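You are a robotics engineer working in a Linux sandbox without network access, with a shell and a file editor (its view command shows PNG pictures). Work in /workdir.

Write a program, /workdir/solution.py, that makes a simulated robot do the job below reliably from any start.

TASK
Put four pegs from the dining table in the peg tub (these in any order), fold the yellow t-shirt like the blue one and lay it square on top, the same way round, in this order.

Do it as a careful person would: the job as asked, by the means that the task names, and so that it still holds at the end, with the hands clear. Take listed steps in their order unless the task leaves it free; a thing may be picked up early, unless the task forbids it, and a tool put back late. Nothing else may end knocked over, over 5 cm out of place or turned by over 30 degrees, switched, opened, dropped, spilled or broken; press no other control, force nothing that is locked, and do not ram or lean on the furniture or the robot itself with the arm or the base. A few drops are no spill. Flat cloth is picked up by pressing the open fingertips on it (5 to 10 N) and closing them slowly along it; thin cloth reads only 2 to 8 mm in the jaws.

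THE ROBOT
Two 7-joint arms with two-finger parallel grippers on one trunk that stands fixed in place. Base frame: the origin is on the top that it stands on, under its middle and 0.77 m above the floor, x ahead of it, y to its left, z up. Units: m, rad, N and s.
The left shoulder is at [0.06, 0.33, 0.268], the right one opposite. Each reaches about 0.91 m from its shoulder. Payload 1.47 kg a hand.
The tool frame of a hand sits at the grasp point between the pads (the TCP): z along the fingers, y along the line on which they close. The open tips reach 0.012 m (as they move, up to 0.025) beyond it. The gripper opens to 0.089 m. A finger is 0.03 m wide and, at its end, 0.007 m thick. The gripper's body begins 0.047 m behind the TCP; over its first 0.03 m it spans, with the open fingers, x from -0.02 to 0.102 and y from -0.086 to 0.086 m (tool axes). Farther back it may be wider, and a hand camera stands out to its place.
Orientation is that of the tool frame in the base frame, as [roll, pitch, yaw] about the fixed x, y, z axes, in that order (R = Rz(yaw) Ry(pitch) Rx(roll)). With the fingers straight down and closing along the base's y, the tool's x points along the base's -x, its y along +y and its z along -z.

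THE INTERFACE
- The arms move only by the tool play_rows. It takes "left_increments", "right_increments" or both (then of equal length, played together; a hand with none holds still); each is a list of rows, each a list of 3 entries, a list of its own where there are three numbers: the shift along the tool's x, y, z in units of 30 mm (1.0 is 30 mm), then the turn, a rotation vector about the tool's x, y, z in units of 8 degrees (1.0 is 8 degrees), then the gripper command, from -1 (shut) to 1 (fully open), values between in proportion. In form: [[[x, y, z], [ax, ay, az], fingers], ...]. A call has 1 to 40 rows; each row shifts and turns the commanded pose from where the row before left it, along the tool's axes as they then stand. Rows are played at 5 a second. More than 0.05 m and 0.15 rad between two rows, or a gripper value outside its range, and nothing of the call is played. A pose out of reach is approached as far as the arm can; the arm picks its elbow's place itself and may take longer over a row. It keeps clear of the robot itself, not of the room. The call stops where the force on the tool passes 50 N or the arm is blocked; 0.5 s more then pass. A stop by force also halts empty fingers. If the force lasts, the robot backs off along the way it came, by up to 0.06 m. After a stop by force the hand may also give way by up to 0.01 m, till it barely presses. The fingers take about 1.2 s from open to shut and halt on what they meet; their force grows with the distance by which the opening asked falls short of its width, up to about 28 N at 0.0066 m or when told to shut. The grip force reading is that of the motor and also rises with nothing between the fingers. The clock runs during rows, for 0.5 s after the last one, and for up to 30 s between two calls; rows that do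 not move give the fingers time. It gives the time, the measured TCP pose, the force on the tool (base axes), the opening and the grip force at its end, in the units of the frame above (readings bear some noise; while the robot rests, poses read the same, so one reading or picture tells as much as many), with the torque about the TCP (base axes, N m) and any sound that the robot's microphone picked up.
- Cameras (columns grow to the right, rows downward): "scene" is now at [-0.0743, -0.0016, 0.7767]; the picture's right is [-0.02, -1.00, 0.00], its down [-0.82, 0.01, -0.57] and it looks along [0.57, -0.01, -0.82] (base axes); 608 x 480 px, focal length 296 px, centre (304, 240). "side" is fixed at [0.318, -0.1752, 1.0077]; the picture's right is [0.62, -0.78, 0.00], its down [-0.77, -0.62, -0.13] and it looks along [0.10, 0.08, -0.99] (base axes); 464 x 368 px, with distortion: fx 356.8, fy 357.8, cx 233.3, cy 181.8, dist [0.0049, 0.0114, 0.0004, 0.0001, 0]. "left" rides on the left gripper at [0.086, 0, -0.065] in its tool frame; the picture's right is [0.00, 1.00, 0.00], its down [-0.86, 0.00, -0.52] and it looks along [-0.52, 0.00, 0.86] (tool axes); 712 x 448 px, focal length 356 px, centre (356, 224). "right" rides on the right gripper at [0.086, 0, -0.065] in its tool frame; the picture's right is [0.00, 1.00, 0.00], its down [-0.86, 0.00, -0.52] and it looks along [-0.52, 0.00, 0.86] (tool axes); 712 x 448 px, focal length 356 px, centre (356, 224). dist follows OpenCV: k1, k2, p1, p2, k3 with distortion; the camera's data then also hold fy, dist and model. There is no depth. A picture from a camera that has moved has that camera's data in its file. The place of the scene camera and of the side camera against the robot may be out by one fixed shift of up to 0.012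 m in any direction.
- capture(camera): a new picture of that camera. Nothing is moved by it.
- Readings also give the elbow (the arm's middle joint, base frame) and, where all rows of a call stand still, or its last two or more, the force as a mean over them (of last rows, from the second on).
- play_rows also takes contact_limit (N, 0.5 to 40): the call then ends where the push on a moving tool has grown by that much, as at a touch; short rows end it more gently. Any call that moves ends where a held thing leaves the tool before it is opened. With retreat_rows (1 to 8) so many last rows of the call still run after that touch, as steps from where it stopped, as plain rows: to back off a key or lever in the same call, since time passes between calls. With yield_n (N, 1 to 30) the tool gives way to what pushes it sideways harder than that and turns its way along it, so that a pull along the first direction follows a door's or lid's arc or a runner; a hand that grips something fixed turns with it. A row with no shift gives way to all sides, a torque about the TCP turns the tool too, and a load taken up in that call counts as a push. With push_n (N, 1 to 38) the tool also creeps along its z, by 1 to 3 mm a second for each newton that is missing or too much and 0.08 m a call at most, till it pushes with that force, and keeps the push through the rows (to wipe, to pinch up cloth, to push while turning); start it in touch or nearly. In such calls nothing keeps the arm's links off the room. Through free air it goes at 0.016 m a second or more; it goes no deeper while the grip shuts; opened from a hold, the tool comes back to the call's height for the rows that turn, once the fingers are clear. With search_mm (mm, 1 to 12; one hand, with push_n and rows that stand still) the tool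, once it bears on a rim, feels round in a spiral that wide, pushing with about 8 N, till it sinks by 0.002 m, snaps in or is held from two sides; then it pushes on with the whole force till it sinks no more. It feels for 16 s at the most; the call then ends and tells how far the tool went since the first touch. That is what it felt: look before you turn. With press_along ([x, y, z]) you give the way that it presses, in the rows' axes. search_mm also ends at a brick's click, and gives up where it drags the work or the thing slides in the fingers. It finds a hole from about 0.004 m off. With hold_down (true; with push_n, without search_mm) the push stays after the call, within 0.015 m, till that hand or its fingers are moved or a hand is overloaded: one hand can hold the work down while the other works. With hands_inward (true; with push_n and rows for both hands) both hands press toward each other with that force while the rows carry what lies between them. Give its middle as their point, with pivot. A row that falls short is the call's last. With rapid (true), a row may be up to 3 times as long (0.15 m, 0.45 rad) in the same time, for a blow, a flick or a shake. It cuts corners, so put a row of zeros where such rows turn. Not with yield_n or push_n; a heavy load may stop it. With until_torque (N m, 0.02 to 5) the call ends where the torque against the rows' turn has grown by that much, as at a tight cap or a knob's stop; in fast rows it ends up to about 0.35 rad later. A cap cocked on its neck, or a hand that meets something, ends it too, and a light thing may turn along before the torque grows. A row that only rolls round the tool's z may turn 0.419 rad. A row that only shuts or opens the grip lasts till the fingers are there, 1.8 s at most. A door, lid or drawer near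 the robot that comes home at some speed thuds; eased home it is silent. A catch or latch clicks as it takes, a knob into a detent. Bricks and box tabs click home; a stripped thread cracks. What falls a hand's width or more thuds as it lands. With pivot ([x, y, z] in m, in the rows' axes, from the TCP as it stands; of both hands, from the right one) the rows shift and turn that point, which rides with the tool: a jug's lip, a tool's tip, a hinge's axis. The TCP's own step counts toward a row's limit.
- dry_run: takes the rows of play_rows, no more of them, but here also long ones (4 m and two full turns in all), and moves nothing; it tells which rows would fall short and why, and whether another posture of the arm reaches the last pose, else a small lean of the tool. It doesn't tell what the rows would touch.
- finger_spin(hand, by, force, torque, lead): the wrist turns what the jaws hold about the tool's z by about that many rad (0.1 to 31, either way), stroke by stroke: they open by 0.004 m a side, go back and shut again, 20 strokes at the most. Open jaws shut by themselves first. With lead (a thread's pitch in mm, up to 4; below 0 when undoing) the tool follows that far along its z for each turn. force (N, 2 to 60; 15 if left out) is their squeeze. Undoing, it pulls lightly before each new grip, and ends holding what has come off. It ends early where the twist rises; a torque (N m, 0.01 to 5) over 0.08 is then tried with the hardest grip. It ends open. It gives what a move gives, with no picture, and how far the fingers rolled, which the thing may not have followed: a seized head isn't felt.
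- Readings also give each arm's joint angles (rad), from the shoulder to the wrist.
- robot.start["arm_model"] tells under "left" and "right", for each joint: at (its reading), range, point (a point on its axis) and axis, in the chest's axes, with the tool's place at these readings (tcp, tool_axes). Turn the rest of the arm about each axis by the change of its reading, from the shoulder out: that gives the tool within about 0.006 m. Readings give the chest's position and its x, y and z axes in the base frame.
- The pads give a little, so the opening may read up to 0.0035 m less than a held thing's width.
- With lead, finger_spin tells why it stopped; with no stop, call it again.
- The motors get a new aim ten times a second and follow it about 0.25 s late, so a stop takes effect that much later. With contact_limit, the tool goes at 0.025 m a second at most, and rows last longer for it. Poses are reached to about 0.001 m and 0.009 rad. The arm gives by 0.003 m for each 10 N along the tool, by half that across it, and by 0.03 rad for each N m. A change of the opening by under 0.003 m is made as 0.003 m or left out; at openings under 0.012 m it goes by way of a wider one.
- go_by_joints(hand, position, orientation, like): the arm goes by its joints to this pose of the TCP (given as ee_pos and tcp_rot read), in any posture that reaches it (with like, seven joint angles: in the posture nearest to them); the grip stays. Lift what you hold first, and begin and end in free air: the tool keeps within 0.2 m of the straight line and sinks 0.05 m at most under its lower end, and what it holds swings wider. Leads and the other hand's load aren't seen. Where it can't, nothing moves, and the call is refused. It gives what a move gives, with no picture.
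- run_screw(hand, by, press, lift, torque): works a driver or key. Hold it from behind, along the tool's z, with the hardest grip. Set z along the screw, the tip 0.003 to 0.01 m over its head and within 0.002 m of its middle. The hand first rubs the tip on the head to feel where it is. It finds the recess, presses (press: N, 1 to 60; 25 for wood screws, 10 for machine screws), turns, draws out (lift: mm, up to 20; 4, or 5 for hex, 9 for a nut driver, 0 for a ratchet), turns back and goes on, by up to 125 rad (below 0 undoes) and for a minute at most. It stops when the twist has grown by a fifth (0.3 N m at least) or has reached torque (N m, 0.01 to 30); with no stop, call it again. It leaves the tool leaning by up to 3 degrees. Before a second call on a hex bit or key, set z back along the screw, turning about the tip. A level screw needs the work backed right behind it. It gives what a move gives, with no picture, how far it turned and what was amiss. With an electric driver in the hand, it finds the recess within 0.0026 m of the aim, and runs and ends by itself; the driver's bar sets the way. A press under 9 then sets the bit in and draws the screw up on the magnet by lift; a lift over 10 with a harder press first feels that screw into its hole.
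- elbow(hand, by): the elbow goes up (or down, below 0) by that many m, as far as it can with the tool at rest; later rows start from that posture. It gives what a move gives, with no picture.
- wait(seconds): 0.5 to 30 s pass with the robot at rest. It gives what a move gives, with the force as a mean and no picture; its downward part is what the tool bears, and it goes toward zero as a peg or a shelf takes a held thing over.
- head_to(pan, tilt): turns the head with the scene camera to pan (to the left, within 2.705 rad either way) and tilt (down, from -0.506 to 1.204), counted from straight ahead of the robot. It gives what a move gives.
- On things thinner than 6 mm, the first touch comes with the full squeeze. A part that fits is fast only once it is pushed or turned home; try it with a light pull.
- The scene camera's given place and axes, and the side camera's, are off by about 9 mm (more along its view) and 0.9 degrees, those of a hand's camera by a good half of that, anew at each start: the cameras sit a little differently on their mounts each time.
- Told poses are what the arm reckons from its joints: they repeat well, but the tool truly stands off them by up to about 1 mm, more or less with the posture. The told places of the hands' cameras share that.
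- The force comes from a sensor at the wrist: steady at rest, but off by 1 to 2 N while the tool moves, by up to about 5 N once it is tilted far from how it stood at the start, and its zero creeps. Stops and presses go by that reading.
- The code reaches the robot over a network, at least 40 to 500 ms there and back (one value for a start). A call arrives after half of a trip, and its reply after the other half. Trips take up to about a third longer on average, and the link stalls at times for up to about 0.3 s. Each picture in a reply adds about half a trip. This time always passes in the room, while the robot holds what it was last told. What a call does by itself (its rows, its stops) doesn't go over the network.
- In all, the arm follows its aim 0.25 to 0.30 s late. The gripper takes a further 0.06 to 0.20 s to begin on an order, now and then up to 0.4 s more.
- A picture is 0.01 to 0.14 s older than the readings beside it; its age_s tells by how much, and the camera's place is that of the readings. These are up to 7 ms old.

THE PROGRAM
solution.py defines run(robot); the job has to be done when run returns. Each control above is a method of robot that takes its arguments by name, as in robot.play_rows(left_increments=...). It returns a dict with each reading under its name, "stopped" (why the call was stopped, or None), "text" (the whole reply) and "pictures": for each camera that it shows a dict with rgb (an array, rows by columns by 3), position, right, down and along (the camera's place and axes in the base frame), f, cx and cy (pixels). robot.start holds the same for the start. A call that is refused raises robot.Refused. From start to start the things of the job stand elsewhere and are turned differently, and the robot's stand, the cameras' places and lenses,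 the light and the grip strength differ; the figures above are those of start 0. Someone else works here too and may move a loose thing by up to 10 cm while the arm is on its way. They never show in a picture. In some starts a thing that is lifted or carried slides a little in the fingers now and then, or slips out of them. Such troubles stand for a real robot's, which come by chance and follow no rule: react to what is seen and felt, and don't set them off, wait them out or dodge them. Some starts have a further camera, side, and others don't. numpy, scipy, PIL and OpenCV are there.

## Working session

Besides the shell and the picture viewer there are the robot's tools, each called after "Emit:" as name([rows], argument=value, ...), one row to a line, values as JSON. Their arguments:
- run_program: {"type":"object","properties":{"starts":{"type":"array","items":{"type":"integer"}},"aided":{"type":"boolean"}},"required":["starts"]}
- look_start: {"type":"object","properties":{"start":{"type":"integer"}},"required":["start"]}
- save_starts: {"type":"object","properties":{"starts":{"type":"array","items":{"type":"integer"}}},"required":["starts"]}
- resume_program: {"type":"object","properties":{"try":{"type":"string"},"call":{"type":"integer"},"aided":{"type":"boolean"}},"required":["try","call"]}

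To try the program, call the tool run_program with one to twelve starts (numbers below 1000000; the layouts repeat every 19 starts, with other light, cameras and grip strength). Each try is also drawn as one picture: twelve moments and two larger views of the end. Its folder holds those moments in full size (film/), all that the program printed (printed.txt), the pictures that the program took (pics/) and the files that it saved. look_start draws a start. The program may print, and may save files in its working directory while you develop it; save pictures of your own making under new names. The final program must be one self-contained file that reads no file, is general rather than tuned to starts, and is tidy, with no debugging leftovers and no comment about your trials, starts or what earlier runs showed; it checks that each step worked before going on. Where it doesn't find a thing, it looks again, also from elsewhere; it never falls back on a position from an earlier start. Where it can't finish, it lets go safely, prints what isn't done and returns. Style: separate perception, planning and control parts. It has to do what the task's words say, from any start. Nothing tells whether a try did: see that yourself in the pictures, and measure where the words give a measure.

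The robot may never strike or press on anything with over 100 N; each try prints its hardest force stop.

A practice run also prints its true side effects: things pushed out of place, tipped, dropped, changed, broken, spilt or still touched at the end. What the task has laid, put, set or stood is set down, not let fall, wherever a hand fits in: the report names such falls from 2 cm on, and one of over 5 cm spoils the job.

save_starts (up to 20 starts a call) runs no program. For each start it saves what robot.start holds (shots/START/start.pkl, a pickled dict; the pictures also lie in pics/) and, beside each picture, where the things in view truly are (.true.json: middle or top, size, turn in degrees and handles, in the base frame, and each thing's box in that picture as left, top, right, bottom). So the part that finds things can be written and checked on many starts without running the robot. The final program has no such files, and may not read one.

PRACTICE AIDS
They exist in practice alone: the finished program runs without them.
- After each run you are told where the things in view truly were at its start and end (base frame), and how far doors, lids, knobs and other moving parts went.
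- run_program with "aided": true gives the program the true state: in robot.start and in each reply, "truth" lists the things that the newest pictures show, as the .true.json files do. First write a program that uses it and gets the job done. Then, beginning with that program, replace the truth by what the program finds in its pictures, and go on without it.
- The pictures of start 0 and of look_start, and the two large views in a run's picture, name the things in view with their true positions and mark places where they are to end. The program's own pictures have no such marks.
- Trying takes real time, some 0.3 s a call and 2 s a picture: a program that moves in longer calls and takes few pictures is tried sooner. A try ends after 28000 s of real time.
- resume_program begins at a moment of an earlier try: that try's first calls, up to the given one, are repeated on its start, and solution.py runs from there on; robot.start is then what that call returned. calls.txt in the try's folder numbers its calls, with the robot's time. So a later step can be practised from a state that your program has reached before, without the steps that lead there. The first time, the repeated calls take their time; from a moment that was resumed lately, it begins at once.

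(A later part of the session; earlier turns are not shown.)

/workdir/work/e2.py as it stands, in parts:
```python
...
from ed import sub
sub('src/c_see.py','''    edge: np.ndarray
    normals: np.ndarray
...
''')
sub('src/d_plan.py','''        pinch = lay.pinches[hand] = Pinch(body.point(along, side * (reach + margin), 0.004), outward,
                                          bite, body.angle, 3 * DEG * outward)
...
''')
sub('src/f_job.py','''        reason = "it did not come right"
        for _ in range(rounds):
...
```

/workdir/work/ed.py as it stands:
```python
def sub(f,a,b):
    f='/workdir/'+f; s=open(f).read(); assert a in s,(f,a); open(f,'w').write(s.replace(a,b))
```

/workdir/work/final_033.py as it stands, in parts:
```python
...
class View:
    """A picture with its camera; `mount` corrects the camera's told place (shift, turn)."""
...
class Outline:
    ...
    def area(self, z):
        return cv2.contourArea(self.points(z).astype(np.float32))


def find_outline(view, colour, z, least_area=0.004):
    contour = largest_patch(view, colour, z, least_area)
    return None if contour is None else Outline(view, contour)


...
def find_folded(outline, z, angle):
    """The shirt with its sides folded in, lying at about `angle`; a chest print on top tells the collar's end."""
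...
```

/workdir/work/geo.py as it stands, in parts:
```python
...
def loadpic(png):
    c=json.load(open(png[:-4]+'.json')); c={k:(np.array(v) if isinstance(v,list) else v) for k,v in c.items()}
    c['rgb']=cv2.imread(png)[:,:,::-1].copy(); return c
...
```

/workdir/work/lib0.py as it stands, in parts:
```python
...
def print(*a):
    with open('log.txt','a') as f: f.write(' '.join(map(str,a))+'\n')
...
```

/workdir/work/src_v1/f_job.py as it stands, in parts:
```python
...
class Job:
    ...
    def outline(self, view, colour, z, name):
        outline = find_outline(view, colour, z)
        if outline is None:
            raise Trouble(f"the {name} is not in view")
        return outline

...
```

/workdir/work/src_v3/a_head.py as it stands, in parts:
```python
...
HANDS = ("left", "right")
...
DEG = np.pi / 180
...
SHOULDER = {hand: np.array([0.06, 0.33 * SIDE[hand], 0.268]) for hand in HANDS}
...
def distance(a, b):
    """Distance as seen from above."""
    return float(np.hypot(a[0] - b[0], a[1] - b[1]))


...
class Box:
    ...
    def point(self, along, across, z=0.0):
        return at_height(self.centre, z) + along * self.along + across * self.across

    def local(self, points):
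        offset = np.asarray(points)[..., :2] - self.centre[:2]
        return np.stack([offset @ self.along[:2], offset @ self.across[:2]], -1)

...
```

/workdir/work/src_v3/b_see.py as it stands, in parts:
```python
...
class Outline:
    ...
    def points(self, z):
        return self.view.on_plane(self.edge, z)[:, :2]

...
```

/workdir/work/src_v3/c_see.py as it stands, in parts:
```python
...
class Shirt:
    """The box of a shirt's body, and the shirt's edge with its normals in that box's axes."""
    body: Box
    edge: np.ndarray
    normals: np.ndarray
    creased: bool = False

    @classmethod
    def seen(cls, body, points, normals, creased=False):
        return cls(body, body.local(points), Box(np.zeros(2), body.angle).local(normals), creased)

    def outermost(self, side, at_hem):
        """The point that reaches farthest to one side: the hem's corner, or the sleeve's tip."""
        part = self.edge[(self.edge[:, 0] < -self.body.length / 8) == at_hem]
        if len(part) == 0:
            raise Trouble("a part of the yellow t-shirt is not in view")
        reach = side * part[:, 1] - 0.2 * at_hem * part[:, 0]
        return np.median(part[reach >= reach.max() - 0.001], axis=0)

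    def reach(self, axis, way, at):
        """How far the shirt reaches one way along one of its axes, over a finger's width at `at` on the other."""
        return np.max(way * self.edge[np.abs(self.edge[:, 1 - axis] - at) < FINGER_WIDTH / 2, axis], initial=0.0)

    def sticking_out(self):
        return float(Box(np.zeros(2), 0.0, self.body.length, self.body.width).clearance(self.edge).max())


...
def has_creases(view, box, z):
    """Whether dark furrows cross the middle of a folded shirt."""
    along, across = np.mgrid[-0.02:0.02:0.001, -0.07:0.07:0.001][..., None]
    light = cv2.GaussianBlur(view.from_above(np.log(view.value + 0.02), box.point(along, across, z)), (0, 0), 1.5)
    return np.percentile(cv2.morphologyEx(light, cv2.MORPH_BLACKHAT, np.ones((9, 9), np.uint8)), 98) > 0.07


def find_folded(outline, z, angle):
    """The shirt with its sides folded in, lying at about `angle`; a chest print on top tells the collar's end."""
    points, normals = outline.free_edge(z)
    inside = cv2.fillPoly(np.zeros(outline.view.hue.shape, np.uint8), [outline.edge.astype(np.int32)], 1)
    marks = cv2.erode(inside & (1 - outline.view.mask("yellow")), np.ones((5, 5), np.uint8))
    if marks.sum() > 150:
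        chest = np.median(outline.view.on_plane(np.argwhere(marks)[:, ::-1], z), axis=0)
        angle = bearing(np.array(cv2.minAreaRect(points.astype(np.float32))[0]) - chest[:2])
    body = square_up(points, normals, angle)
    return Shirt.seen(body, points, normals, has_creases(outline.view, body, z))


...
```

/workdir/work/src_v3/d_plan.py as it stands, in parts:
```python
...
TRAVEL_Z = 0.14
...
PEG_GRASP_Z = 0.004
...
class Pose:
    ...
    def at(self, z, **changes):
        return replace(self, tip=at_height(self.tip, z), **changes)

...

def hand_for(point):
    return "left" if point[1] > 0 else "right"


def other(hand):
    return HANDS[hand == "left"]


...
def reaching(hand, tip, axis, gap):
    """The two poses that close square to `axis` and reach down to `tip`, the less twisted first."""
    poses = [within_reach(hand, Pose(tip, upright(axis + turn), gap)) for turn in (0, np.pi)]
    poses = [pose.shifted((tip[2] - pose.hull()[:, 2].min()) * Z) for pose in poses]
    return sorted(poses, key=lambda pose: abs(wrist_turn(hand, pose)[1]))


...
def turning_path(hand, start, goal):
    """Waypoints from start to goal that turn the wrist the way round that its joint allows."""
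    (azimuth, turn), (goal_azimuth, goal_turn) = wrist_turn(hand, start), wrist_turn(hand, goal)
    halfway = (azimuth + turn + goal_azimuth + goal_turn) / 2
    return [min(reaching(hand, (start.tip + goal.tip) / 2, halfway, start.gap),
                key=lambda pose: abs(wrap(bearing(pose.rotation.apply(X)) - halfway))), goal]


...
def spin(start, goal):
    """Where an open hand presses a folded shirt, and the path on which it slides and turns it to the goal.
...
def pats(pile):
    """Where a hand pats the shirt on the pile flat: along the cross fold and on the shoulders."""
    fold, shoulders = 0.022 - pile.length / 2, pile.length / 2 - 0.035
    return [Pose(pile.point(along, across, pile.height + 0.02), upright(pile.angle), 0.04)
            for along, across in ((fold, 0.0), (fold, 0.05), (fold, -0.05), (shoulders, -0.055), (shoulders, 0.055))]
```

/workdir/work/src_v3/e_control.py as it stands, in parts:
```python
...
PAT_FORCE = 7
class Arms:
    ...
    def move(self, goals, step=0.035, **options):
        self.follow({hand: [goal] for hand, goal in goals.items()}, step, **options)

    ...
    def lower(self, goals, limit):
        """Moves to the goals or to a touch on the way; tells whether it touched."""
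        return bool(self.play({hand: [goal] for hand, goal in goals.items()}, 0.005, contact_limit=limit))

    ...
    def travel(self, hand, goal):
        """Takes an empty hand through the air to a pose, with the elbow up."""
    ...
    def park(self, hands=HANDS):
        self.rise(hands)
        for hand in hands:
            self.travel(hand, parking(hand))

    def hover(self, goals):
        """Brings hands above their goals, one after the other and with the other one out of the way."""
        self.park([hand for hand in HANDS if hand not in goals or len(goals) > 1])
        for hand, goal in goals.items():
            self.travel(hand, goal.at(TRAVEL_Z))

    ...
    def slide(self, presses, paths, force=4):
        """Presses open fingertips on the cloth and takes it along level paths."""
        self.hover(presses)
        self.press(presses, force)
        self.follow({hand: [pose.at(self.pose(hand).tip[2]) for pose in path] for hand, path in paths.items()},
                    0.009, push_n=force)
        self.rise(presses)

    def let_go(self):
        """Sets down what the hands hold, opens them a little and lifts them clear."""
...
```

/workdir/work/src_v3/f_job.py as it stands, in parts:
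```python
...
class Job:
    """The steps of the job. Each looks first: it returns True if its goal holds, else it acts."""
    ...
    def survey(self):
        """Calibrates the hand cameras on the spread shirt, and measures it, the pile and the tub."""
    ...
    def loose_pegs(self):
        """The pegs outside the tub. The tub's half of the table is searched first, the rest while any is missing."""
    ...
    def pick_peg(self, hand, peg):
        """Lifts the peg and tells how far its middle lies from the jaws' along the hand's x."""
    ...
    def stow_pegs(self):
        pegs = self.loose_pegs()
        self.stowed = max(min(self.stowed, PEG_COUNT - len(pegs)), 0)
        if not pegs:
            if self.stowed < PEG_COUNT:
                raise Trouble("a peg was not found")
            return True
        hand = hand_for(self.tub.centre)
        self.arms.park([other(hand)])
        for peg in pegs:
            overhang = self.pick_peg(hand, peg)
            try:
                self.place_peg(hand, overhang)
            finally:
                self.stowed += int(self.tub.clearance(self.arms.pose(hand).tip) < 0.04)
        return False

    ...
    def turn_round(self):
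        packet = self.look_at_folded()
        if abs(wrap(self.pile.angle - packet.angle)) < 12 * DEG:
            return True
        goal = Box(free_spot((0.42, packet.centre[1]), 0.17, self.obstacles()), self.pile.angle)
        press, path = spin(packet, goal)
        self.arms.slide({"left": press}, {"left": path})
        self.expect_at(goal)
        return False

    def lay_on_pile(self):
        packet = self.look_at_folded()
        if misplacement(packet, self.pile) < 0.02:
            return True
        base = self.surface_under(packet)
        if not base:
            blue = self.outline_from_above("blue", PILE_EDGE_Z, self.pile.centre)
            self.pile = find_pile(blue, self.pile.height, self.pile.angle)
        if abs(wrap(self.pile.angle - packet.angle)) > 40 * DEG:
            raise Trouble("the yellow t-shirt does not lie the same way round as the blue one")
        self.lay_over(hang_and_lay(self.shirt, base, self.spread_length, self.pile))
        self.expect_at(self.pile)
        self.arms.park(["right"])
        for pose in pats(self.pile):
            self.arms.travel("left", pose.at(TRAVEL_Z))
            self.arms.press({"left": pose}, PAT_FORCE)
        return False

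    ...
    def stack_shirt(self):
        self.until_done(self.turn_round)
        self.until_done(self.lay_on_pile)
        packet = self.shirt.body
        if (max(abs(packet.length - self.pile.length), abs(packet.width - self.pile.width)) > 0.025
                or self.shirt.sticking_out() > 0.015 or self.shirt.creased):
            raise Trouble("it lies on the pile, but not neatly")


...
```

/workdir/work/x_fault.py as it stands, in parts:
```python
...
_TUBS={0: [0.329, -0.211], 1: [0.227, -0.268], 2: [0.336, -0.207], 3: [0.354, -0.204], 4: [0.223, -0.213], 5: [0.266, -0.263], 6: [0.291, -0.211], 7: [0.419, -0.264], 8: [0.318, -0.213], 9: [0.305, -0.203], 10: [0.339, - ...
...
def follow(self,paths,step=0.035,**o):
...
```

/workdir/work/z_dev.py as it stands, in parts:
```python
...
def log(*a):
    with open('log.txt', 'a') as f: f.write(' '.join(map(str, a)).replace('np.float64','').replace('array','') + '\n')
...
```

View /workdir/work/m1.png

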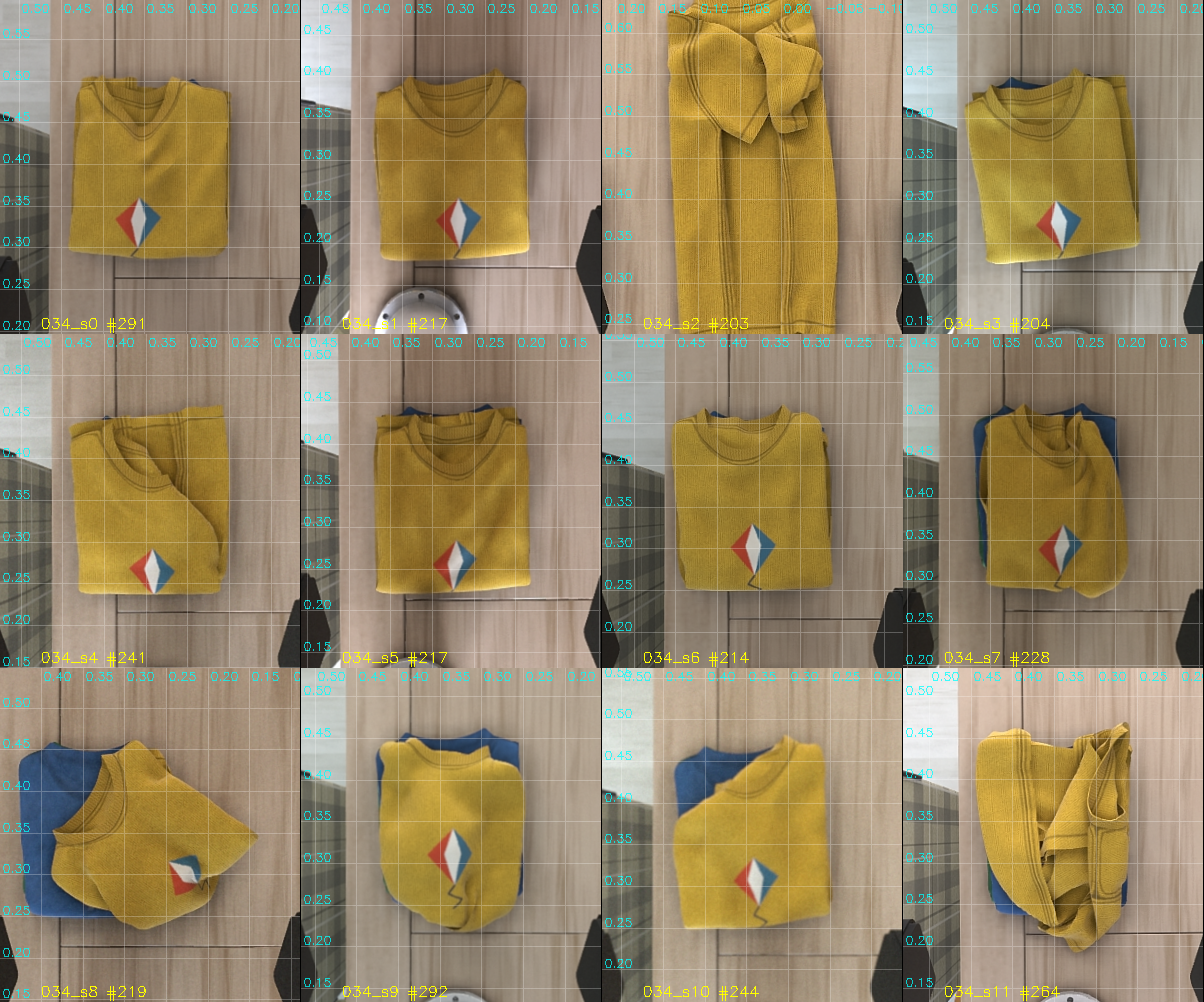

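```bash
cd /workdir; cat > work/t_fill.py <<'EOF'
import sys,glob,os; sys.path.insert(0,'/workdir/work')
import numpy as np, cv2
from geo import loadpic
G={}; exec(open('/workdir/work/final_033.py').read(),G); globals().update(G)
for r in sys.argv[1].split(','):
  out=[]
  for d in sorted(glob.glob(f'/workdir/runs/{r}_*'),key=lambda d:int(d.split('start')[-1])):
    f=sorted(glob.glob(d+'/pics/*_left.png'))[-2 if r=='x' else -1]
    v=View('left',loadpic(f)); z=0.0525
    try:
        o=find_outline(v,'yellow',z); sh=find_folded(o,z,0.0); b=sh.body
    except Exception as e: out.append((d.split('start')[-1],'err')); continue
    corners=np.array([[a*b.length/2,c*b.width/2] for a in (1,-1) for c in (1,-1)])
    out.append((d.split('start')[-1],round(o.area(z)/b.length/b.width,3),int(1000*cKDTree(sh.edge).query(corners)[0].max())))
  print(r,out)
EOF
python3 work/t_fill.py 024,025,032,033,034
python3 - <<'EOF'
import json,glob,numpy as np
P=[];T=[];B=[]
for s in range(19):
    seen={}
    for f in glob.glob(f'/workdir/shots/{s}/pics/*.true.json'):
        for t in json.load(open(f))['things']:
            if 'centre' in t: seen[(t['name'],tuple(t['centre'][:2]))]=t
    for (n,c),t in seen.items():
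        if n=='peg': P.append(c)
        if n=='peg tub': T.append(c+(t['yaw'],))
        if 'blue' in n: B.append(c+(t['yaw'],))
P=np.array(P); print(len(P)); print(P[np.argsort(-P[:,1])][:14].tolist()); print(P.min(0),P.max(0)); print(T); print(B)
EOF
```

```text
024 [('223', np.float64(0.916), 24), ('3333', np.float64(0.936), 20)]
025 [('38011', np.float64(0.918), 22), ('312014', np.float64(0.953), 17), ('319961', np.float64(0.931), 21), ('448328', np.float64(0.935), 18), ('581697', np.float64(0.941), 21), ('661894', np.float64(0.933), 23), ('777518', np.float64(0.944), 20), ('810005', np.float64(0.931), 19), ('813798', np.float64(0.924), 24), ('861636', np.float64(0.941), 21), ('923198', np.float64(0.943), 19), ('925549', np.float64(0.936), 24)]
032 [('1002', np.float64(0.925), 22), ('2346', np.float64(0.944), 18)]
033 [('500002', np.float64(0.918), 30), ('500003', np.float64(0.939), 21), ('500018', np.float64(0.935), 22), ('500023', np.float64(0.947), 18), ('500025', np.float64(0.936), 22), ('500033', np.float64(0.931), 22), ('500034', np.float64(0.934), 22), ('500041', np.float64(0.927), 22), ('500042', np.float64(0.924), 24), ('500045', np.float64(0.933), 28), ('500059', np.float64(0.936), 18), ('500060', np.float64(0.947), 22)]
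034 [('0', np.float64(0.95), 15), ('1', np.float64(0.934), 23), ('2', np.float64(0.823), 87), ('3', np.float64(0.938), 16), ('4', np.float64(0.904), 16), ('5', np.float64(0.909), 13), ('6', np.float64(0.938), 20), ('7', np.float64(0.849), 38), ('8', np.float64(0.857), 44), ('9', np.float64(0.711), 58), ('10', np.float64(0.81), 75), ('11', np.float64(0.78), 74)]
76
[[0.128, -0.001], [0.125, -0.063], [0.213, -0.086], [0.159, -0.089], [0.224, -0.116], [0.132, -0.168], [0.422, -0.195], [0.684, -0.21], [0.431, -0.212], [0.649, -0.225], [0.272, -0.227], [0.404, -0.235], [0.616, -0.24], [0.312, -0.24]]
[ 0.125 -0.418] [ 0.706 -0.001]
[(0.329, -0.211, 96.0), (0.227, -0.268, 90.0), (0.336, -0.207, 91.0), (0.354, -0.204, 97.0), (0.223, -0.213, 85.0), (0.266, -0.263, 91.0), (0.291, -0.211, 103.0), (0.419, -0.264, 95.0), (0.318, -0.213, 84.0), (0.305, -0.203, 92.0), (0.339, -0.214, 100.0), (0.369, -0.206, 89.0), (0.317, -0.219, 95.0), (0.259, -0.267, 84.0), (0.219, -0.21, 78.0), (0.402, -0.213, 99.0), (0.58, -0.319, -79.0), (0.44, -0.253, 96.0), (0.291, -0.269, 95.0)]
[(0.4, 0.335, -89.0), (0.345, 0.319, -89.0), (0.348, 0.345, -87.0), (0.351, 0.343, -87.0), (0.343, 0.275, -89.0), (0.41, 0.281, -88.0), (0.356, 0.342, -90.0), (0.357, 0.336, -87.0), (0.368, 0.345, -86.0), (0.293, 0.275, -89.0), (0.345, 0.322, -89.0), (0.393, 0.275, -89.0), (0.393, 0.275, -89.0)]
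```

```bash
cd /workdir; cat > work/e3.py <<'EOF'
import sys; sys.path.insert(0,'/workdir/work')
from ed import sub
sub('src/c_see.py','    creased: bool = False\n','    rumpled: bool = False\n')
sub('src/c_see.py','def seen(cls, body, points, normals, creased=False):','def seen(cls, body, points, normals, rumpled=False):')
sub('src/c_see.py','.local(normals), creased)','.local(normals), rumpled)')
sub('src/c_see.py','''    return Shirt.seen(body, points, normals, has_creases(outline.view, body, z))
''','''    corner_missing = outline.area(z) < 0.88 * body.length * body.width
    return Shirt.seen(body, points, normals, corner_missing or has_creases(outline.view, body, z))
''')
sub('src/f_job.py','self.shirt.creased','self.shirt.rumpled')
sub('src/d_plan.py','''def hand_for(point):
    return "left" if point[1] > 0 else "right"
''','''def hand_for(*points):
    """The hand that has the shorter reach to all the points."""
    return min(HANDS, key=lambda hand: max(distance(SHOULDER[hand], point) for point in points))
''')
sub('src/f_job.py','''        hand = hand_for(self.tub.centre)
        self.arms.park([other(hand)])
        for peg in pegs:
            overhang''','''        for peg in pegs:
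            hand = hand_for(peg.centre, self.tub.centre)
            self.arms.park([other(hand)])
            overhang''')
sub('src/f_job.py','''        press, path = spin(packet, goal)
        self.arms.slide({"left": press}, {"left": path})
''','''        hand = hand_for(self.pile.centre)
        press, path = spin(packet, goal)
        self.arms.slide({hand: press}, {hand: path})
''')
sub('src/f_job.py','''        self.arms.park(["right"])
        for pose in pats(self.pile):
            self.arms.travel("left", pose.at(TRAVEL_Z))
            self.arms.press({"left": pose}, PAT_FORCE)
''','''        hand = hand_for(self.pile.centre)
        for pose in pats(self.pile):
            self.arms.hover({hand: pose})
            self.arms.press({hand: pose}, PAT_FORCE)
''')
EOF
python3 work/e3.py; python3 work/build.py final
python3 - <<'EOF'
import re
t=open('/workdir/work/x_fault.py').read(); tubs=re.search(r'_TUBS=.*',t)[0]
open('/workdir/work/x_move.py','w').write(tubs+'''
_MOVES={0:[(0.14,0.08,20),(0.17,0.2,100)],2:[(0.13,0.12,80),(0.53,0.35,30)],7:[(0.21,0.06,0),(0.6,0.29,60)],
        1:[(0.68,0.0,90),(0.66,0.17,10)],5:[(0.11,-0.12,40),(0.15,0.17,150)],16:[(0.15,0.05,120),(0.16,0.22,60)]}
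_run0=run
def run(robot):
    tub=[x for x in robot.start['truth'] if x['name']=='peg tub']
    c=tub[0]['centre'] if tub else [x for x in robot.capture(camera='scene')['truth'] if x['name']=='peg tub'][0]['centre']
    lay=min(_TUBS,key=lambda k: distance(_TUBS[k],c)); log('variant',lay)
    job=Job(robot); job.survey(); pegs=job.loose_pegs(); job.arms.park(['left'])
    for peg,(x,y,a) in zip(pegs,_MOVES[lay]):
        try:
            job.pick_peg('right',peg); A=job.arms
            goal=reaching('right',np.array([x,y,PEG_GRASP_Z]),a*DEG,0.0)[0]
            A.move({'right':A.pose('right').at(0.12)})
            mid=reaching('right',np.array([0.35,-0.05,0.12]),0.0,0.0)[0]
            A.follow({'right':turning_path('right',A.pose('right'),mid)},0.025)
            A.follow({'right':turning_path('right',A.pose('right'),goal.at(0.12))},0.025)
            A.move({'right':goal.at(0.04)}); A.lower({'right':goal},3)
        except Trouble as e: log('setup TROUBLE',e)
        job.arms.let_go()
    job.arms.park(); robot.start=job.arms.state; log('=== SETUP DONE')
    _run0(robot)
''')
EOF
python3 work/build.py extra=work/x_move.py to=put_pegs_away
```

```text
1272 lines
long lines []
1398 lines
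```

Emit:
run_program(starts=[0,2,7,1,5,16], aided=true)

```text
start 0: the program ran to its end; ended at 272 s after 205 calls; force stops 0; side effects: none; picture: runs/035_start0/film.png
truly, at the start (base frame, m): peg middle [0.68, -0.358, 0.008], turned 27.0 degrees; line tub top [0.329, -0.211, 0.004], turned 96.0 degrees; peg middle [0.564, -0.305, 0.008], turned -77.0 degrees; peg middle [0.684, -0.21, 0.008], turned -173.0 degrees; peg middle [0.371, -0.33, 0.008], turned 70.0 degrees; yellow t-shirt middle [0.507, 0.03, 0.002], its own corners (two of the hem, then the upper outer ends) [[0.276, -0.136, 0.002], [0.275, 0.197, 0.002], [0.622, 0.283, 0.003], [0.622, -0.222, 0.003]], the middle of its top edge [0.71, 0.03, 0.002], 100% lying open; peg tub middle [0.329, -0.211, 0.028], turned 96.0 degrees; folded blue t-shirt middle [0.4, 0.335, 0.031], turned -89.0 degrees; folded green t-shirt middle [0.406, 0.341, 0.01], turned -92.0 degrees
truly, at the end (base frame, m): peg middle [0.35, -0.211, 0.012], turned 93.0 degrees; line tub top [0.329, -0.211, 0.004], turned 96.0 degrees; peg middle [0.169, 0.202, 0.008], turned 100.0 degrees; peg middle [0.313, -0.212, 0.012], turned -82.0 degrees; peg middle [0.327, -0.193, 0.028], turned 5.0 degrees; yellow t-shirt middle [0.507, 0.03, 0.002], its own corners (two of the hem, then the upper outer ends) [[0.276, -0.136, 0.002], [0.275, 0.197, 0.002], [0.622, 0.283, 0.003], [0.622, -0.222, 0.003]], the middle of its top edge [0.71, 0.03, 0.002], 100% lying open; folded blue t-shirt middle [0.4, 0.335, 0.031], turned -89.0 degrees; folded green t-shirt middle [0.406, 0.341, 0.01], turned -92.0 degrees; peg tub middle [0.329, -0.211, 0.028], turned 96.0 degrees
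Not done: putting the pegs in the tub (the arms would meet).

start 2: the program ran to its end; ended at 340 s after 221 calls; force stops 0; side effects: none; picture: runs/035_start2/film.png
truly, at the start (base frame, m): peg middle [0.414, -0.317, 0.008], turned 94.0 degrees; line tub top [0.336, -0.207, 0.004], turned 91.0 degrees; peg middle [0.63, -0.247, 0.008], turned 48.0 degrees; peg middle [0.632, -0.332, 0.008], turned 89.0 degrees; peg middle [0.456, -0.287, 0.008], turned -97.0 degrees; yellow t-shirt middle [0.457, 0.03, 0.002], its own corners (two of the hem, then the upper outer ends) [[0.226, -0.136, 0.002], [0.225, 0.197, 0.002], [0.572, 0.283, 0.003], [0.572, -0.222, 0.003]], the middle of its top edge [0.66, 0.03, 0.002], 100% lying open; peg tub middle [0.336, -0.207, 0.028], turned 91.0 degrees; folded blue t-shirt middle [0.345, 0.319, 0.031], turned -89.0 degrees; folded green t-shirt middle [0.35, 0.325, 0.01], turned -91.0 degrees
truly, at the end (base frame, m): peg middle [0.131, 0.123, 0.008], turned -100.0 degrees; line tub top [0.336, -0.207, 0.004], turned 91.0 degrees; peg middle [0.358, -0.204, 0.012], turned 92.0 degrees; peg middle [0.32, -0.208, 0.012], turned 92.0 degrees; peg middle [0.337, -0.189, 0.028], turned 1.0 degrees; yellow t-shirt middle [0.457, 0.03, 0.002], its own corners (two of the hem, then the upper outer ends) [[0.226, -0.136, 0.002], [0.225, 0.197, 0.002], [0.572, 0.283, 0.003], [0.572, -0.222, 0.003]], the middle of its top edge [0.66, 0.03, 0.002], 100% lying open; folded blue t-shirt middle [0.345, 0.319, 0.031], turned -89.0 degrees; folded green t-shirt middle [0.35, 0.325, 0.01], turned -91.0 degrees; peg tub middle [0.336, -0.207, 0.028], turned 91.0 degrees
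Not done: putting the pegs in the tub (the arms would meet).

start 7: the program ran to its end; ended at 262 s after 151 calls; force stops 0; side effects: none; picture: runs/035_start7/film.png
truly, at the start (base frame, m): peg middle [0.663, -0.365, 0.008], turned -154.0 degrees; line tub top [0.419, -0.264, 0.004], turned 95.0 degrees; peg middle [0.462, -0.404, 0.008], turned 94.0 degrees; peg middle [0.577, -0.382, 0.008], turned -44.0 degrees; peg middle [0.224, -0.116, 0.008], turned -85.0 degrees; yellow t-shirt middle [0.507, -0.02, 0.002], its own corners (two of the hem, then the upper outer ends) [[0.276, -0.186, 0.002], [0.275, 0.147, 0.002], [0.622, 0.233, 0.003], [0.622, -0.272, 0.003]], the middle of its top edge [0.71, -0.02, 0.002], 100% lying open; peg tub middle [0.419, -0.264, 0.028], turned 95.0 degrees; folded blue t-shirt middle [0.41, 0.281, 0.031], turned -88.0 degrees; folded green t-shirt middle [0.416, 0.287, 0.01], turned -90.0 degrees
truly, at the end (base frame, m): peg middle [0.415, -0.244, 0.028], turned 7.0 degrees; line tub top [0.419, -0.264, 0.004], turned 95.0 degrees; peg middle [0.44, -0.265, 0.012], turned 93.0 degrees; peg middle [0.401, -0.266, 0.012], turned -85.0 degrees; peg middle [0.42, -0.282, 0.028], turned -176.0 degrees; yellow t-shirt middle [0.507, -0.02, 0.002], its own corners (two of the hem, then the upper outer ends) [[0.276, -0.186, 0.002], [0.275, 0.147, 0.002], [0.622, 0.233, 0.003], [0.622, -0.272, 0.003]], the middle of its top edge [0.71, -0.02, 0.002], 100% lying open; folded blue t-shirt middle [0.41, 0.281, 0.031], turned -88.0 degrees; folded green t-shirt middle [0.416, 0.287, 0.01], turned -90.0 degrees; peg tub middle [0.419, -0.264, 0.028], turned 95.0 degrees

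start 1: the program ran to its end; ended at 364 s after 227 calls; force stops 0; side effects: line peg4 on the floor; line peg4 was dropped, not set down; picture: runs/035_start1/film.png
truly, at the start (base frame, m): peg middle [0.57, -0.306, 0.008], turned -50.0 degrees; line tub top [0.227, -0.268, 0.004], turned 90.0 degrees; peg middle [0.396, -0.295, 0.008], turned 107.0 degrees; peg middle [0.132, -0.168, 0.008], turned 155.0 degrees; peg middle [0.471, -0.308, 0.008], turned -154.0 degrees; yellow t-shirt middle [0.407, -0.02, 0.002], its own corners (two of the hem, then the upper outer ends) [[0.176, -0.187, 0.002], [0.176, 0.146, 0.002], [0.522, 0.232, 0.003], [0.522, -0.272, 0.003]], the middle of its top edge [0.61, -0.02, 0.002], 100% lying open; peg tub middle [0.227, -0.268, 0.028], turned 90.0 degrees
truly, at the end (base frame, m): peg middle [0.517, 0.089, -0.762], turned -16.0 degrees; line tub top [0.227, -0.268, 0.004], turned 90.0 degrees; peg middle [0.211, -0.266, 0.012], turned 86.0 degrees; peg middle [0.246, -0.268, 0.012], turned 88.0 degrees; peg middle [0.226, -0.25, 0.028], turned 2.0 degrees; yellow t-shirt middle [0.407, -0.02, 0.002], its own corners (two of the hem, then the upper outer ends) [[0.176, -0.187, 0.002], [0.176, 0.146, 0.002], [0.522, 0.232, 0.003], [0.522, -0.272, 0.003]], the middle of its top edge [0.61, -0.02, 0.002], 100% lying open; folded blue t-shirt middle [0.293, 0.286, 0.031], turned -87.0 degrees; folded green t-shirt middle [0.298, 0.292, 0.01], turned -90.0 degrees; peg tub middle [0.227, -0.268, 0.028], turned 90.0 degrees
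Not done: putting the pegs in the tub (a peg was not found).

start 5: the program ran to its end; ended at 336 s after 203 calls; force stops 0; side effects: none; picture: runs/035_start5/film.png
truly, at the start (base frame, m): peg middle [0.565, -0.303, 0.008], turned -3.0 degrees; line tub top [0.266, -0.263, 0.004], turned 91.0 degrees; peg middle [0.649, -0.225, 0.008], turned 76.0 degrees; peg middle [0.488, -0.381, 0.008], turned 154.0 degrees; peg middle [0.39, -0.282, 0.008], turned 46.0 degrees; yellow t-shirt middle [0.457, -0.02, 0.002], its own corners (two of the hem, then the upper outer ends) [[0.226, -0.187, 0.002], [0.226, 0.146, 0.002], [0.572, 0.232, 0.003], [0.572, -0.272, 0.003]], the middle of its top edge [0.66, -0.02, 0.002], 100% lying open; peg tub middle [0.266, -0.263, 0.028], turned 91.0 degrees; folded blue t-shirt middle [0.343, 0.275, 0.031], turned -89.0 degrees; folded green t-shirt middle [0.348, 0.282, 0.01], turned -91.0 degrees
truly, at the end (base frame, m): peg middle [0.291, -0.263, 0.012], turned 89.0 degrees; line tub top [0.266, -0.263, 0.004], turned 91.0 degrees; peg middle [0.185, 0.131, 0.008], turned 122.0 degrees; peg middle [0.25, -0.266, 0.012], turned -88.0 degrees; peg middle [0.265, -0.245, 0.028], turned 0.0 degrees; yellow t-shirt middle [0.457, -0.02, 0.002], its own corners (two of the hem, then the upper outer ends) [[0.226, -0.187, 0.002], [0.226, 0.146, 0.002], [0.572, 0.232, 0.003], [0.572, -0.272, 0.003]], the middle of its top edge [0.66, -0.02, 0.002], 100% lying open; folded blue t-shirt middle [0.343, 0.275, 0.031], turned -89.0 degrees; folded green t-shirt middle [0.348, 0.282, 0.01], turned -91.0 degrees; peg tub middle [0.266, -0.263, 0.028], turned 91.0 degrees
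Not done: putting the pegs in the tub (the arms would meet).

start 16: the program ran to its end; ended at 242 s after 144 calls; force stops 0; side effects: none; picture: runs/035_start16/film.png
truly, at the start (base frame, m): peg middle [0.387, -0.339, 0.008], turned 91.0 degrees; line tub top [0.58, -0.319, 0.004], turned -79.0 degrees; peg middle [0.312, -0.24, 0.008], turned 99.0 degrees; peg middle [0.431, -0.212, 0.008], turned 99.0 degrees; peg middle [0.442, -0.358, 0.008], turned 79.0 degrees; yellow t-shirt middle [0.457, 0.03, 0.002], its own corners (two of the hem, then the upper outer ends) [[0.226, -0.136, 0.002], [0.225, 0.197, 0.002], [0.572, 0.283, 0.003], [0.572, -0.222, 0.003]], the middle of its top edge [0.66, 0.03, 0.002], 100% lying open; peg tub middle [0.58, -0.319, 0.028], turned -79.0 degrees
truly, at the end (base frame, m): peg middle [0.584, -0.338, 0.028], turned 12.0 degrees; line tub top [0.58, -0.319, 0.004], turned -79.0 degrees; peg middle [0.577, -0.3, 0.028], turned -168.0 degrees; peg middle [0.601, -0.312, 0.012], turned -77.0 degrees; peg middle [0.564, -0.321, 0.012], turned -79.0 degrees; yellow t-shirt middle [0.457, 0.03, 0.002], its own corners (two of the hem, then the upper outer ends) [[0.226, -0.136, 0.002], [0.225, 0.196, 0.002], [0.572, 0.283, 0.003], [0.572, -0.222, 0.003]], the middle of its top edge [0.66, 0.03, 0.002], 100% lying open; folded blue t-shirt middle [0.368, 0.354, 0.031], turned -90.0 degrees; folded green t-shirt middle [0.373, 0.36, 0.01], turned -92.0 degrees; peg tub middle [0.58, -0.319, 0.028], turned -79.0 degrees
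```

```bash
cd /workdir; cp work/final_033.py solution.py; for s in 0 2 5 1; do echo "## $s"; grep -nE "TROUBLE|REFUSED|SETUP|!!|loose_pegs" runs/035_start$s/log.txt | cut -c1-260 | awk '!seen[substr($0,index($0,":"))]++' | head -14; done; grep -n -B12 -A3 "REFUSED" runs/035_start2/log.txt | head -50 | cut -c1-240
```

```text
## 0
35:  = loose_pegs [Box(0.3713,-0.3303 a69.3 L0.0720 W0.0200 H0.016), Box(0.6793,-0.3581 a-153.7 L0.0711 W0.0200 H0.016), Box(0.6839,-0.2107 a-173.7 L0.0734 W0.0200 H0.016), Box(0.5643,-0.3052 a103.8 L0.0703 W0.0200 H0.016)]
51:   !! stopped in row 8 (right hand): the force on the tool changed by as much as was asked; the commanded pose now lies on the row's line, as far along as the tool got
68:   !! right hand out of reach, approached as far as the arm can: row 14 (row 14: the arm would meet the other arm; short by 0.011 m and 0.07 rad)
70:   !! right hand out of reach, approached as far as the arm can: row 1 (row 1: the arm would meet the other arm; short by 0.024 m and 0.017 rad)
75:   !! right hand out of reach, approached as far as the arm can: row 1 (row 1: the arm would meet the other arm; short by 0.017 m and 0.0 rad)
77:   !! right hand out of reach, approached as far as the arm can: row 1 (row 1: the arm would meet the other arm; short by 0.028 m and 0.0 rad)
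79:   !! right hand out of reach, approached as far as the arm can: row 1 (row 1: the arm would meet the other arm; short by 0.03 m and 0.0 rad)
82:=== SETUP DONE
117:  = loose_pegs [Box(0.1427,0.0798 a-162.6 L0.0726 W0.0200 H0.016), Box(0.6829,-0.2115 a-173.7 L0.0730 W0.0200 H0.016), Box(0.5632,-0.3050 a103.5 L0.0703 W0.0200 H0.016), Box(0.1711,0.2015 a102.9 L0.0815 W0.0200 H0.016)]
133:   !! stopped in row 14 (right hand): the force on the tool changed by as much as was asked; the commanded pose now lies on the row's line, as far along as the tool got
169:   !! stopped in row 12 (right hand): the force on the tool changed by as much as was asked; the commanded pose now lies on the row's line, as far along as the tool got
173:#130 go_by_joints REFUSED it found no way there; nothing moved
174:  TROUBLE in hover_over_peg the arms would meet
184:  = loose_pegs [Box(0.1714,0.2012 a102.7 L0.0819 W0.0200 H0.016)]
## 2
35:  = loose_pegs [Box(0.4132,-0.3173 a93.5 L0.0722 W0.0200 H0.016), Box(0.4556,-0.2862 a82.2 L0.0712 W0.0200 H0.016), Box(0.6325,-0.3315 a89.2 L0.0709 W0.0200 H0.016), Box(0.6302,-0.2458 a47.2 L0.0703 W0.0200 H0.016)]
51:   !! stopped in row 8 (right hand): the force on the tool changed by as much as was asked; the commanded pose now lies on the row's line, as far along as the tool got
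55:   !! right hand out of reach, approached as far as the arm can: row 4 (row 4: the arm would meet the other arm; short by 0.014 m and 0.0 rad)
57:   !! right hand out of reach, approached as far as the arm can: row 1 (row 1: the arm would meet the other arm; short by 0.013 m and 0.0 rad)
73:   !! stopped in row 7 (right hand): the force on the tool changed by as much as was asked; the commanded pose now lies on the row's line, as far along as the tool got
75:   !! stopped in row 2 (right hand): the force on the tool changed by as much as was asked; the commanded pose now lies on the row's line, as far along as the tool got
80:=== SETUP DONE
120:  = loose_pegs [Box(0.5325,0.3535 a-147.3 L0.0709 W0.0200 H0.016), Box(0.6300,-0.2455 a47.4 L0.0703 W0.0200 H0.016), Box(0.6325,-0.3310 a90.1 L0.0700 W0.0200 H0.016), Box(0.1305,0.1223 a82.9 L0.0764 W0.0200 H0.016)]
136:   !! stopped in row 14 (left hand): the force on the tool changed by as much as was asked; the commanded pose now lies on the row's line, as far along as the tool got
156:   !! stopped in row 14 (right hand): the force on the tool changed by as much as was asked; the commanded pose now lies on the row's line, as far along as the tool got
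192:   !! stopped in row 12 (right hand): the force on the tool changed by as much as was asked; the commanded pose now lies on the row's line, as far along as the tool got
196:#146 go_by_joints REFUSED it found no way there; nothing moved
197:  TROUBLE in hover_over_peg the arms would meet
207:  = loose_pegs [Box(0.1306,0.1227 a86.3 L0.0762 W0.0200 H0.016)]
## 5
35:  = loose_pegs [Box(0.3915,-0.2825 a45.8 L0.0720 W0.0200 H0.016), Box(0.5666,-0.3038 a176.7 L0.0708 W0.0200 H0.016), Box(0.4903,-0.3810 a153.7 L0.0702 W0.0200 H0.016), Box(0.6492,-0.2259 a75.9 L0.0696 W0.0200 H0.016)]
51:   !! stopped in row 8 (right hand): the force on the tool changed by as much as was asked; the commanded pose now lies on the row's line, as far along as the tool got
68:   !! right hand out of reach, approached as far as the arm can: row 17 (row 17: the arm would meet the other arm; short by 0.008 m and 0.07 rad)
69:setup TROUBLE the right hand fell short
73:   !! right hand out of reach, approached as far as the arm can: row 4 (row 4: the arm would meet the other arm; short by 0.021 m and 0.0 rad)
75:   !! right hand out of reach, approached as far as the arm can: row 1 (row 1: the arm would meet the other arm; short by 0.02 m and 0.0 rad)
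77:   !! right hand out of reach, approached as far as the arm can: row 1 (row 1: the arm would meet the other arm; short by 0.021 m and 0.0 rad)
80:=== SETUP DONE
115:  = loose_pegs [Box(0.1134,-0.1224 a-139.1 L0.0717 W0.0200 H0.016), Box(0.4896,-0.3813 a153.6 L0.0711 W0.0200 H0.016), Box(0.6492,-0.2256 a76.3 L0.0694 W0.0200 H0.016), Box(0.1855,0.1300 a123.6 L0.0821 W0.0200 H0.016)]
131:   !! stopped in row 14 (right hand): the force on the tool changed by as much as was asked; the commanded pose now lies on the row's line, as far along as the tool got
167:   !! stopped in row 12 (right hand): the force on the tool changed by as much as was asked; the commanded pose now lies on the row's line, as far along as the tool got
171:#128 go_by_joints REFUSED it found no way there; nothing moved
172:  TROUBLE in hover_over_peg the arms would meet
182:  = loose_pegs [Box(0.1857,0.1291 a123.6 L0.0827 W0.0200 H0.016)]
## 1
35:  = loose_pegs [Box(0.4693,-0.3076 a-153.9 L0.0707 W0.0200 H0.016), Box(0.3921,-0.2959 a107.2 L0.0707 W0.0200 H0.016), Box(0.5688,-0.3066 a130.6 L0.0707 W0.0200 H0.016), Box(0.1380,-0.1703 a155.1 L0.0636 W0.0200 H0.016)]
53:   !! heard: thud, thud
70:   !! stopped in row 7 (right hand): the force on the tool changed by as much as was asked; the commanded pose now lies on the row's line, as far along as the tool got
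76:=== SETUP DONE
120:  = loose_pegs [Box(0.1335,-0.1675 a155.5 L0.0719 W0.0200 H0.016), Box(0.6635,0.1636 a-165.5 L0.0732 W0.0200 H0.016), Box(0.5683,-0.3065 a129.8 L0.0703 W0.0200 H0.016)]
137:   !! stopped in row 13 (right hand): the force on the tool changed by as much as was asked; the commanded pose now lies on the row's line, as far along as the tool got
157:   !! stopped in row 14 (left hand): the force on the tool changed by as much as was asked; the commanded pose now lies on the row's line, as far along as the tool got
177:   !! stopped in row 11 (right hand): the force on the tool changed by as much as was asked; the commanded pose now lies on the row's line, as far along as the tool got
198:  = loose_pegs []
199:  TROUBLE in stow_pegs a peg was not found
360:  TROUBLE in until_done a peg was not found
184-#136 lower<pick_peg<stow_pegs t=249 w=280 r[ 0.632 -0.335  0.028] F[ 0.  0. -0.] g0.0396/0.1 J3,7=0.0,-1.6
185-#137 pick_peg<stow_pegs<until_done t=250 w=281 r[ 0.632 -0.335  0.028] F[0. 0. 0.] g0.02/28.5 J3,7=0.0,-1.6
186-#138 pick_peg<stow_pegs<until_done t=252 w=284 r[ 0.631 -0.334  0.115] F[-0. -0. -1.] g0.02/27.9 J3,7=0.0,-1.6
187-#139 hover_over_tub<place_peg<stow_pegs t=256 w=288 r[ 0.337 -0.193  0.114] F[ 0.  0. -0.] g0.02/27.7 J3,7=0.2,0.3
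188-#140 capture right picture<hover_over_tub<place_peg
189-  = find_tub Box(0.3342,-0.2066 a1.7 L0.1300 W0.1100 H0.055)
190-#141 place_peg<stow_pegs<until_done t=257 w=290 r[ 0.334 -0.19   0.095] F[-0.  0. -0.] g0.02/28.8 J3,7=0.2,0.4
191-#142 lower<place_peg<stow_pegs t=260 w=294 r[ 0.334 -0.189  0.048] F[0. 0. 0.] g0.02/28.0 J3,7=0.2,0.4
192-   !! stopped in row 12 (right hand): the force on the tool changed by as much as was asked; the commanded pose now lies on the row's line, as far along as the tool got
193-#143 place_peg<stow_pegs<until_done t=262 w=295 r[ 0.334 -0.19   0.049] F[-0.  0. -0.] g0.0288/0.1 J3,7=0.2,0.4
194-#144 rise<place_peg<stow_pegs t=264 w=297 r[ 0.334 -0.189  0.165] F[ 0.  0. -0.] g0.0288/0.0 J3,7=0.2,0.4
195-#145 travel<hover_over_peg<pick_peg t=265 w=298 r[ 0.335 -0.189  0.164] F[-0.  0. -0.] g0.0396/0.0 J3,7=0.2,0.4
196:#146 go_by_joints REFUSED it found no way there; nothing moved
197-  TROUBLE in hover_over_peg the arms would meet
198-#148 travel<look_from<sweep t=267 w=300 r[ 0.335 -0.19   0.152] F[-0.  0. -0.] g0.0888/0.1 J3,7=0.2,0.4
199-#149 travel<look_from<sweep t=269 w=302 r[ 0.44  -0.219  0.359] F[-1.  1. -1.] g0.0888/0.0 J3,7=0.0,0.5
200-#150 capture right picture<look_from<sweep
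201-  = find_tub Box(0.3372,-0.2068 a1.8 L0.1300 W0.1100 H0.055)
202-  = find_pegs []
203-#151 travel<look_from<sweep t=272 w=305 r[ 0.364 -0.2    0.355] F[ 0.  0. -0.] g0.0888/0.1 J3,7=-0.0,0.4
204-#152 capture right picture<look_from<sweep
205-  = find_tub Box(0.3360,-0.2065 a1.6 L0.1300 W0.1100 H0.055)
206-  = find_pegs [Box(0.1306,0.1227 a86.3 L0.0762 W0.0200 H0.016)]
207-  = loose_pegs [Box(0.1306,0.1227 a86.3 L0.0762 W0.0200 H0.016)]
208-#153 travel<hover_over_peg<pick_peg t=274 w=308 r[ 0.364 -0.2    0.367] F[-0.  0. -0.] g0.0405/0.0 J3,7=-0.0,0.4
209:#154 go_by_joints REFUSED it found no way there; nothing moved
210-  TROUBLE in hover_over_peg the arms would meet
211-#156 travel<look_from<sweep t=276 w=310 r[ 0.364 -0.2    0.355] F[ 0.  0. -0.] g0.0888/0.1 J3,7=-0.0,0.4
212-#157 travel<look_from<sweep t=277 w=311 r[ 0.44 -0.22  0.36] F[-1.  1. -1.] g0.0888/0.2 J3,7=0.0,0.5
213-#158 capture right picture<look_from<sweep
214-  = find_tub Box(0.3376,-0.2067 a1.9 L0.1300 W0.1100 H0.055)
215-  = find_pegs []
216-#159 travel<look_from<sweep t=279 w=314 r[ 0.364 -0.2    0.355] F[ 0.  0. -0.] g0.0888/0.1 J3,7=0.0,0.4
217-#160 capture right picture<look_from<sweep
218-  = find_tub Box(0.3358,-0.2065 a1.6 L0.1300 W0.1100 H0.055)
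219-  = find_pegs [Box(0.1305,0.1228 a86.3 L0.0761 W0.0200 H0.016)]
220-  = loose_pegs [Box(0.1305,0.1228 a86.3 L0.0761 W0.0200 H0.016)]
221-#161 travel<hover_over_peg<pick_peg t=281 w=316 r[ 0.364 -0.2    0.366] F[ 0.  0. -0.] g0.0405/0.0 J3,7=0.0,0.4
222:#162 go_by_joints REFUSED it found no way there; nothing moved
223-  TROUBLE in hover_over_peg the arms would meet
224-#164 travel<look_from<sweep t=283 w=318 r[ 0.364 -0.2    0.355] F[ 0.  0. -0.] g0.0816/0.1 J3,7=0.0,0.4
225-#165 travel<look_from<sweep t=284 w=319 r[ 0.44 -0.22  0.36] F[-1.  1. -1.] g0.0883/0.1 J3,7=0.0,0.5
226-#166 capture right picture<look_from<sweep
227-  = find_tub Box(0.3371,-0.2070 a1.8 L0.1300 W0.1100 H0.055)
228-  = find_pegs []
229-#167 travel<look_from<sweep t=286 w=322 r[ 0.364 -0.2    0.355] F[-0.  0. -0.] g0.0883/0.1 J3,7=-0.0,0.4
230-#168 capture right picture<look_from<sweep
231-  = find_tub Box(0.3358,-0.2066 a1.7 L0.1300 W0.1100 H0.055)
232-  = find_pegs [Box(0.1302,0.1224 a86.3 L0.0761 W0.0200 H0.016)]
233-  = loose_pegs [Box(0.1302,0.1224 a86.3 L0.0761 W0.0200 H0.016)]
```

View /workdir/runs/035_start1/film.png

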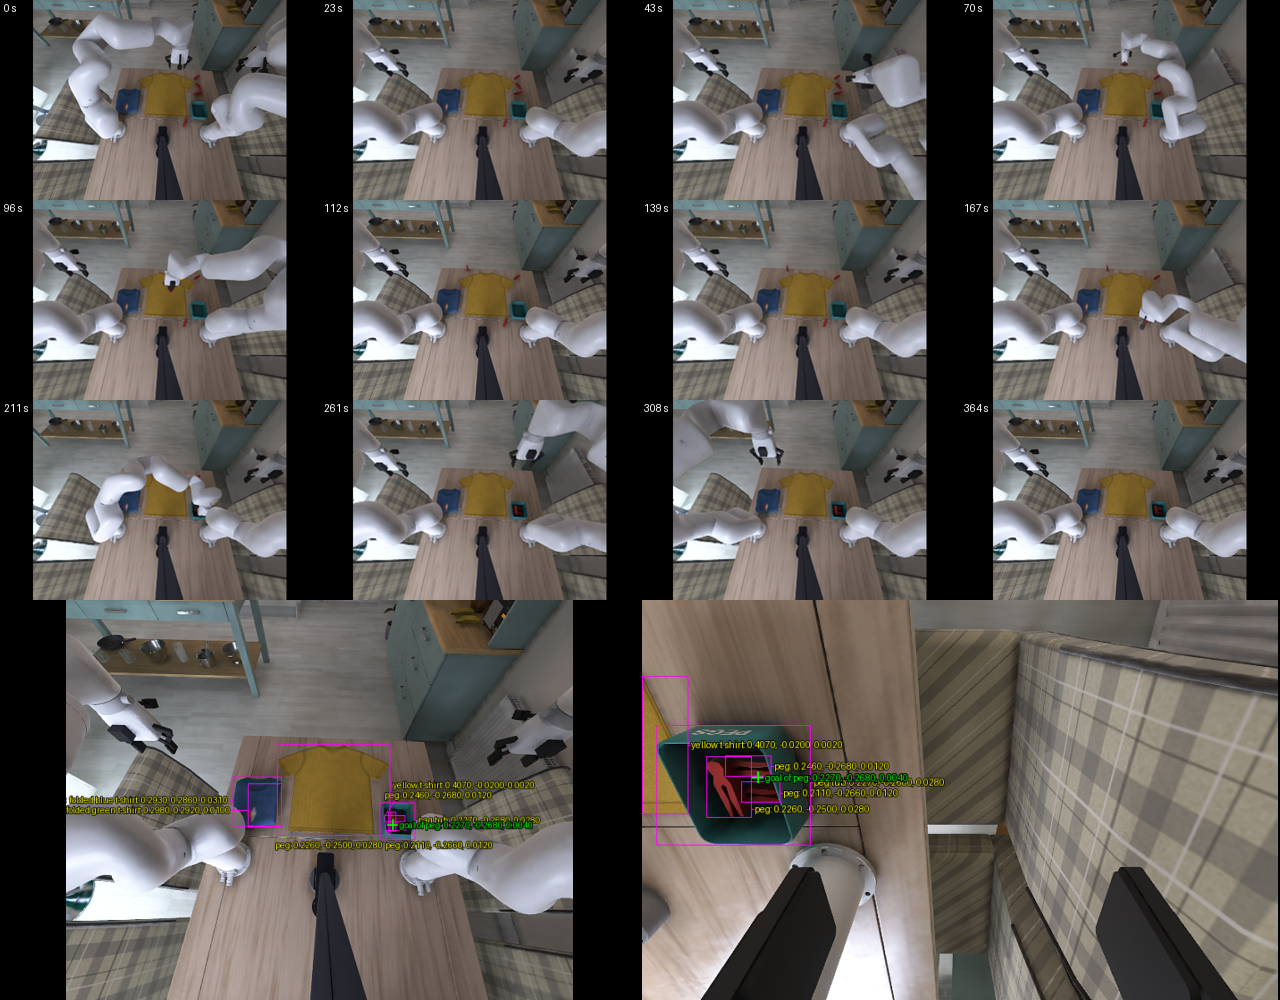

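```bash
cd /workdir; cat > work/e4.py <<'EOF'
import sys; sys.path.insert(0,'/workdir/work')
from ed import sub
sub('src/d_plan.py','''def hand_for(*points):
    """The hand that has the shorter reach to all the points."""
    return min(HANDS, key=lambda hand: max(distance(SHOULDER[hand], point) for point in points))
''','''def hand_for(point):
    return "left" if point[1] > 0 else "right"


def hand_for_peg(peg, tub):
    """The hand on the peg's side of the table; near the middle, that on the tub's side."""
    return hand_for(0.75 * peg.centre[:2] + 0.25 * tub.centre[:2])
''')
sub('src/f_job.py','hand = hand_for(peg.centre, self.tub.centre)','hand = hand_for_peg(peg, self.tub)')
EOF
python3 work/e4.py; python3 work/build.py final
sed -i 's/1:\[(0.68,0.0,90),(0.66,0.17,10)\]/1:[(0.12,0.1,90),(0.52,0.33,10)]/; s/16:\[(0.15,0.05,120),(0.16,0.22,60)\]/16:[(0.13,0.09,120),(0.17,0.19,100)]/; s/7:\[(0.21,0.06,0),(0.6,0.29,60)\]/7:[(0.21,0.1,0),(0.125,0.065,60)]/' work/x_move.py
python3 work/build.py extra=work/x_move.py to=put_pegs_away
```

```text
1276 lines
long lines []
1402 lines
```

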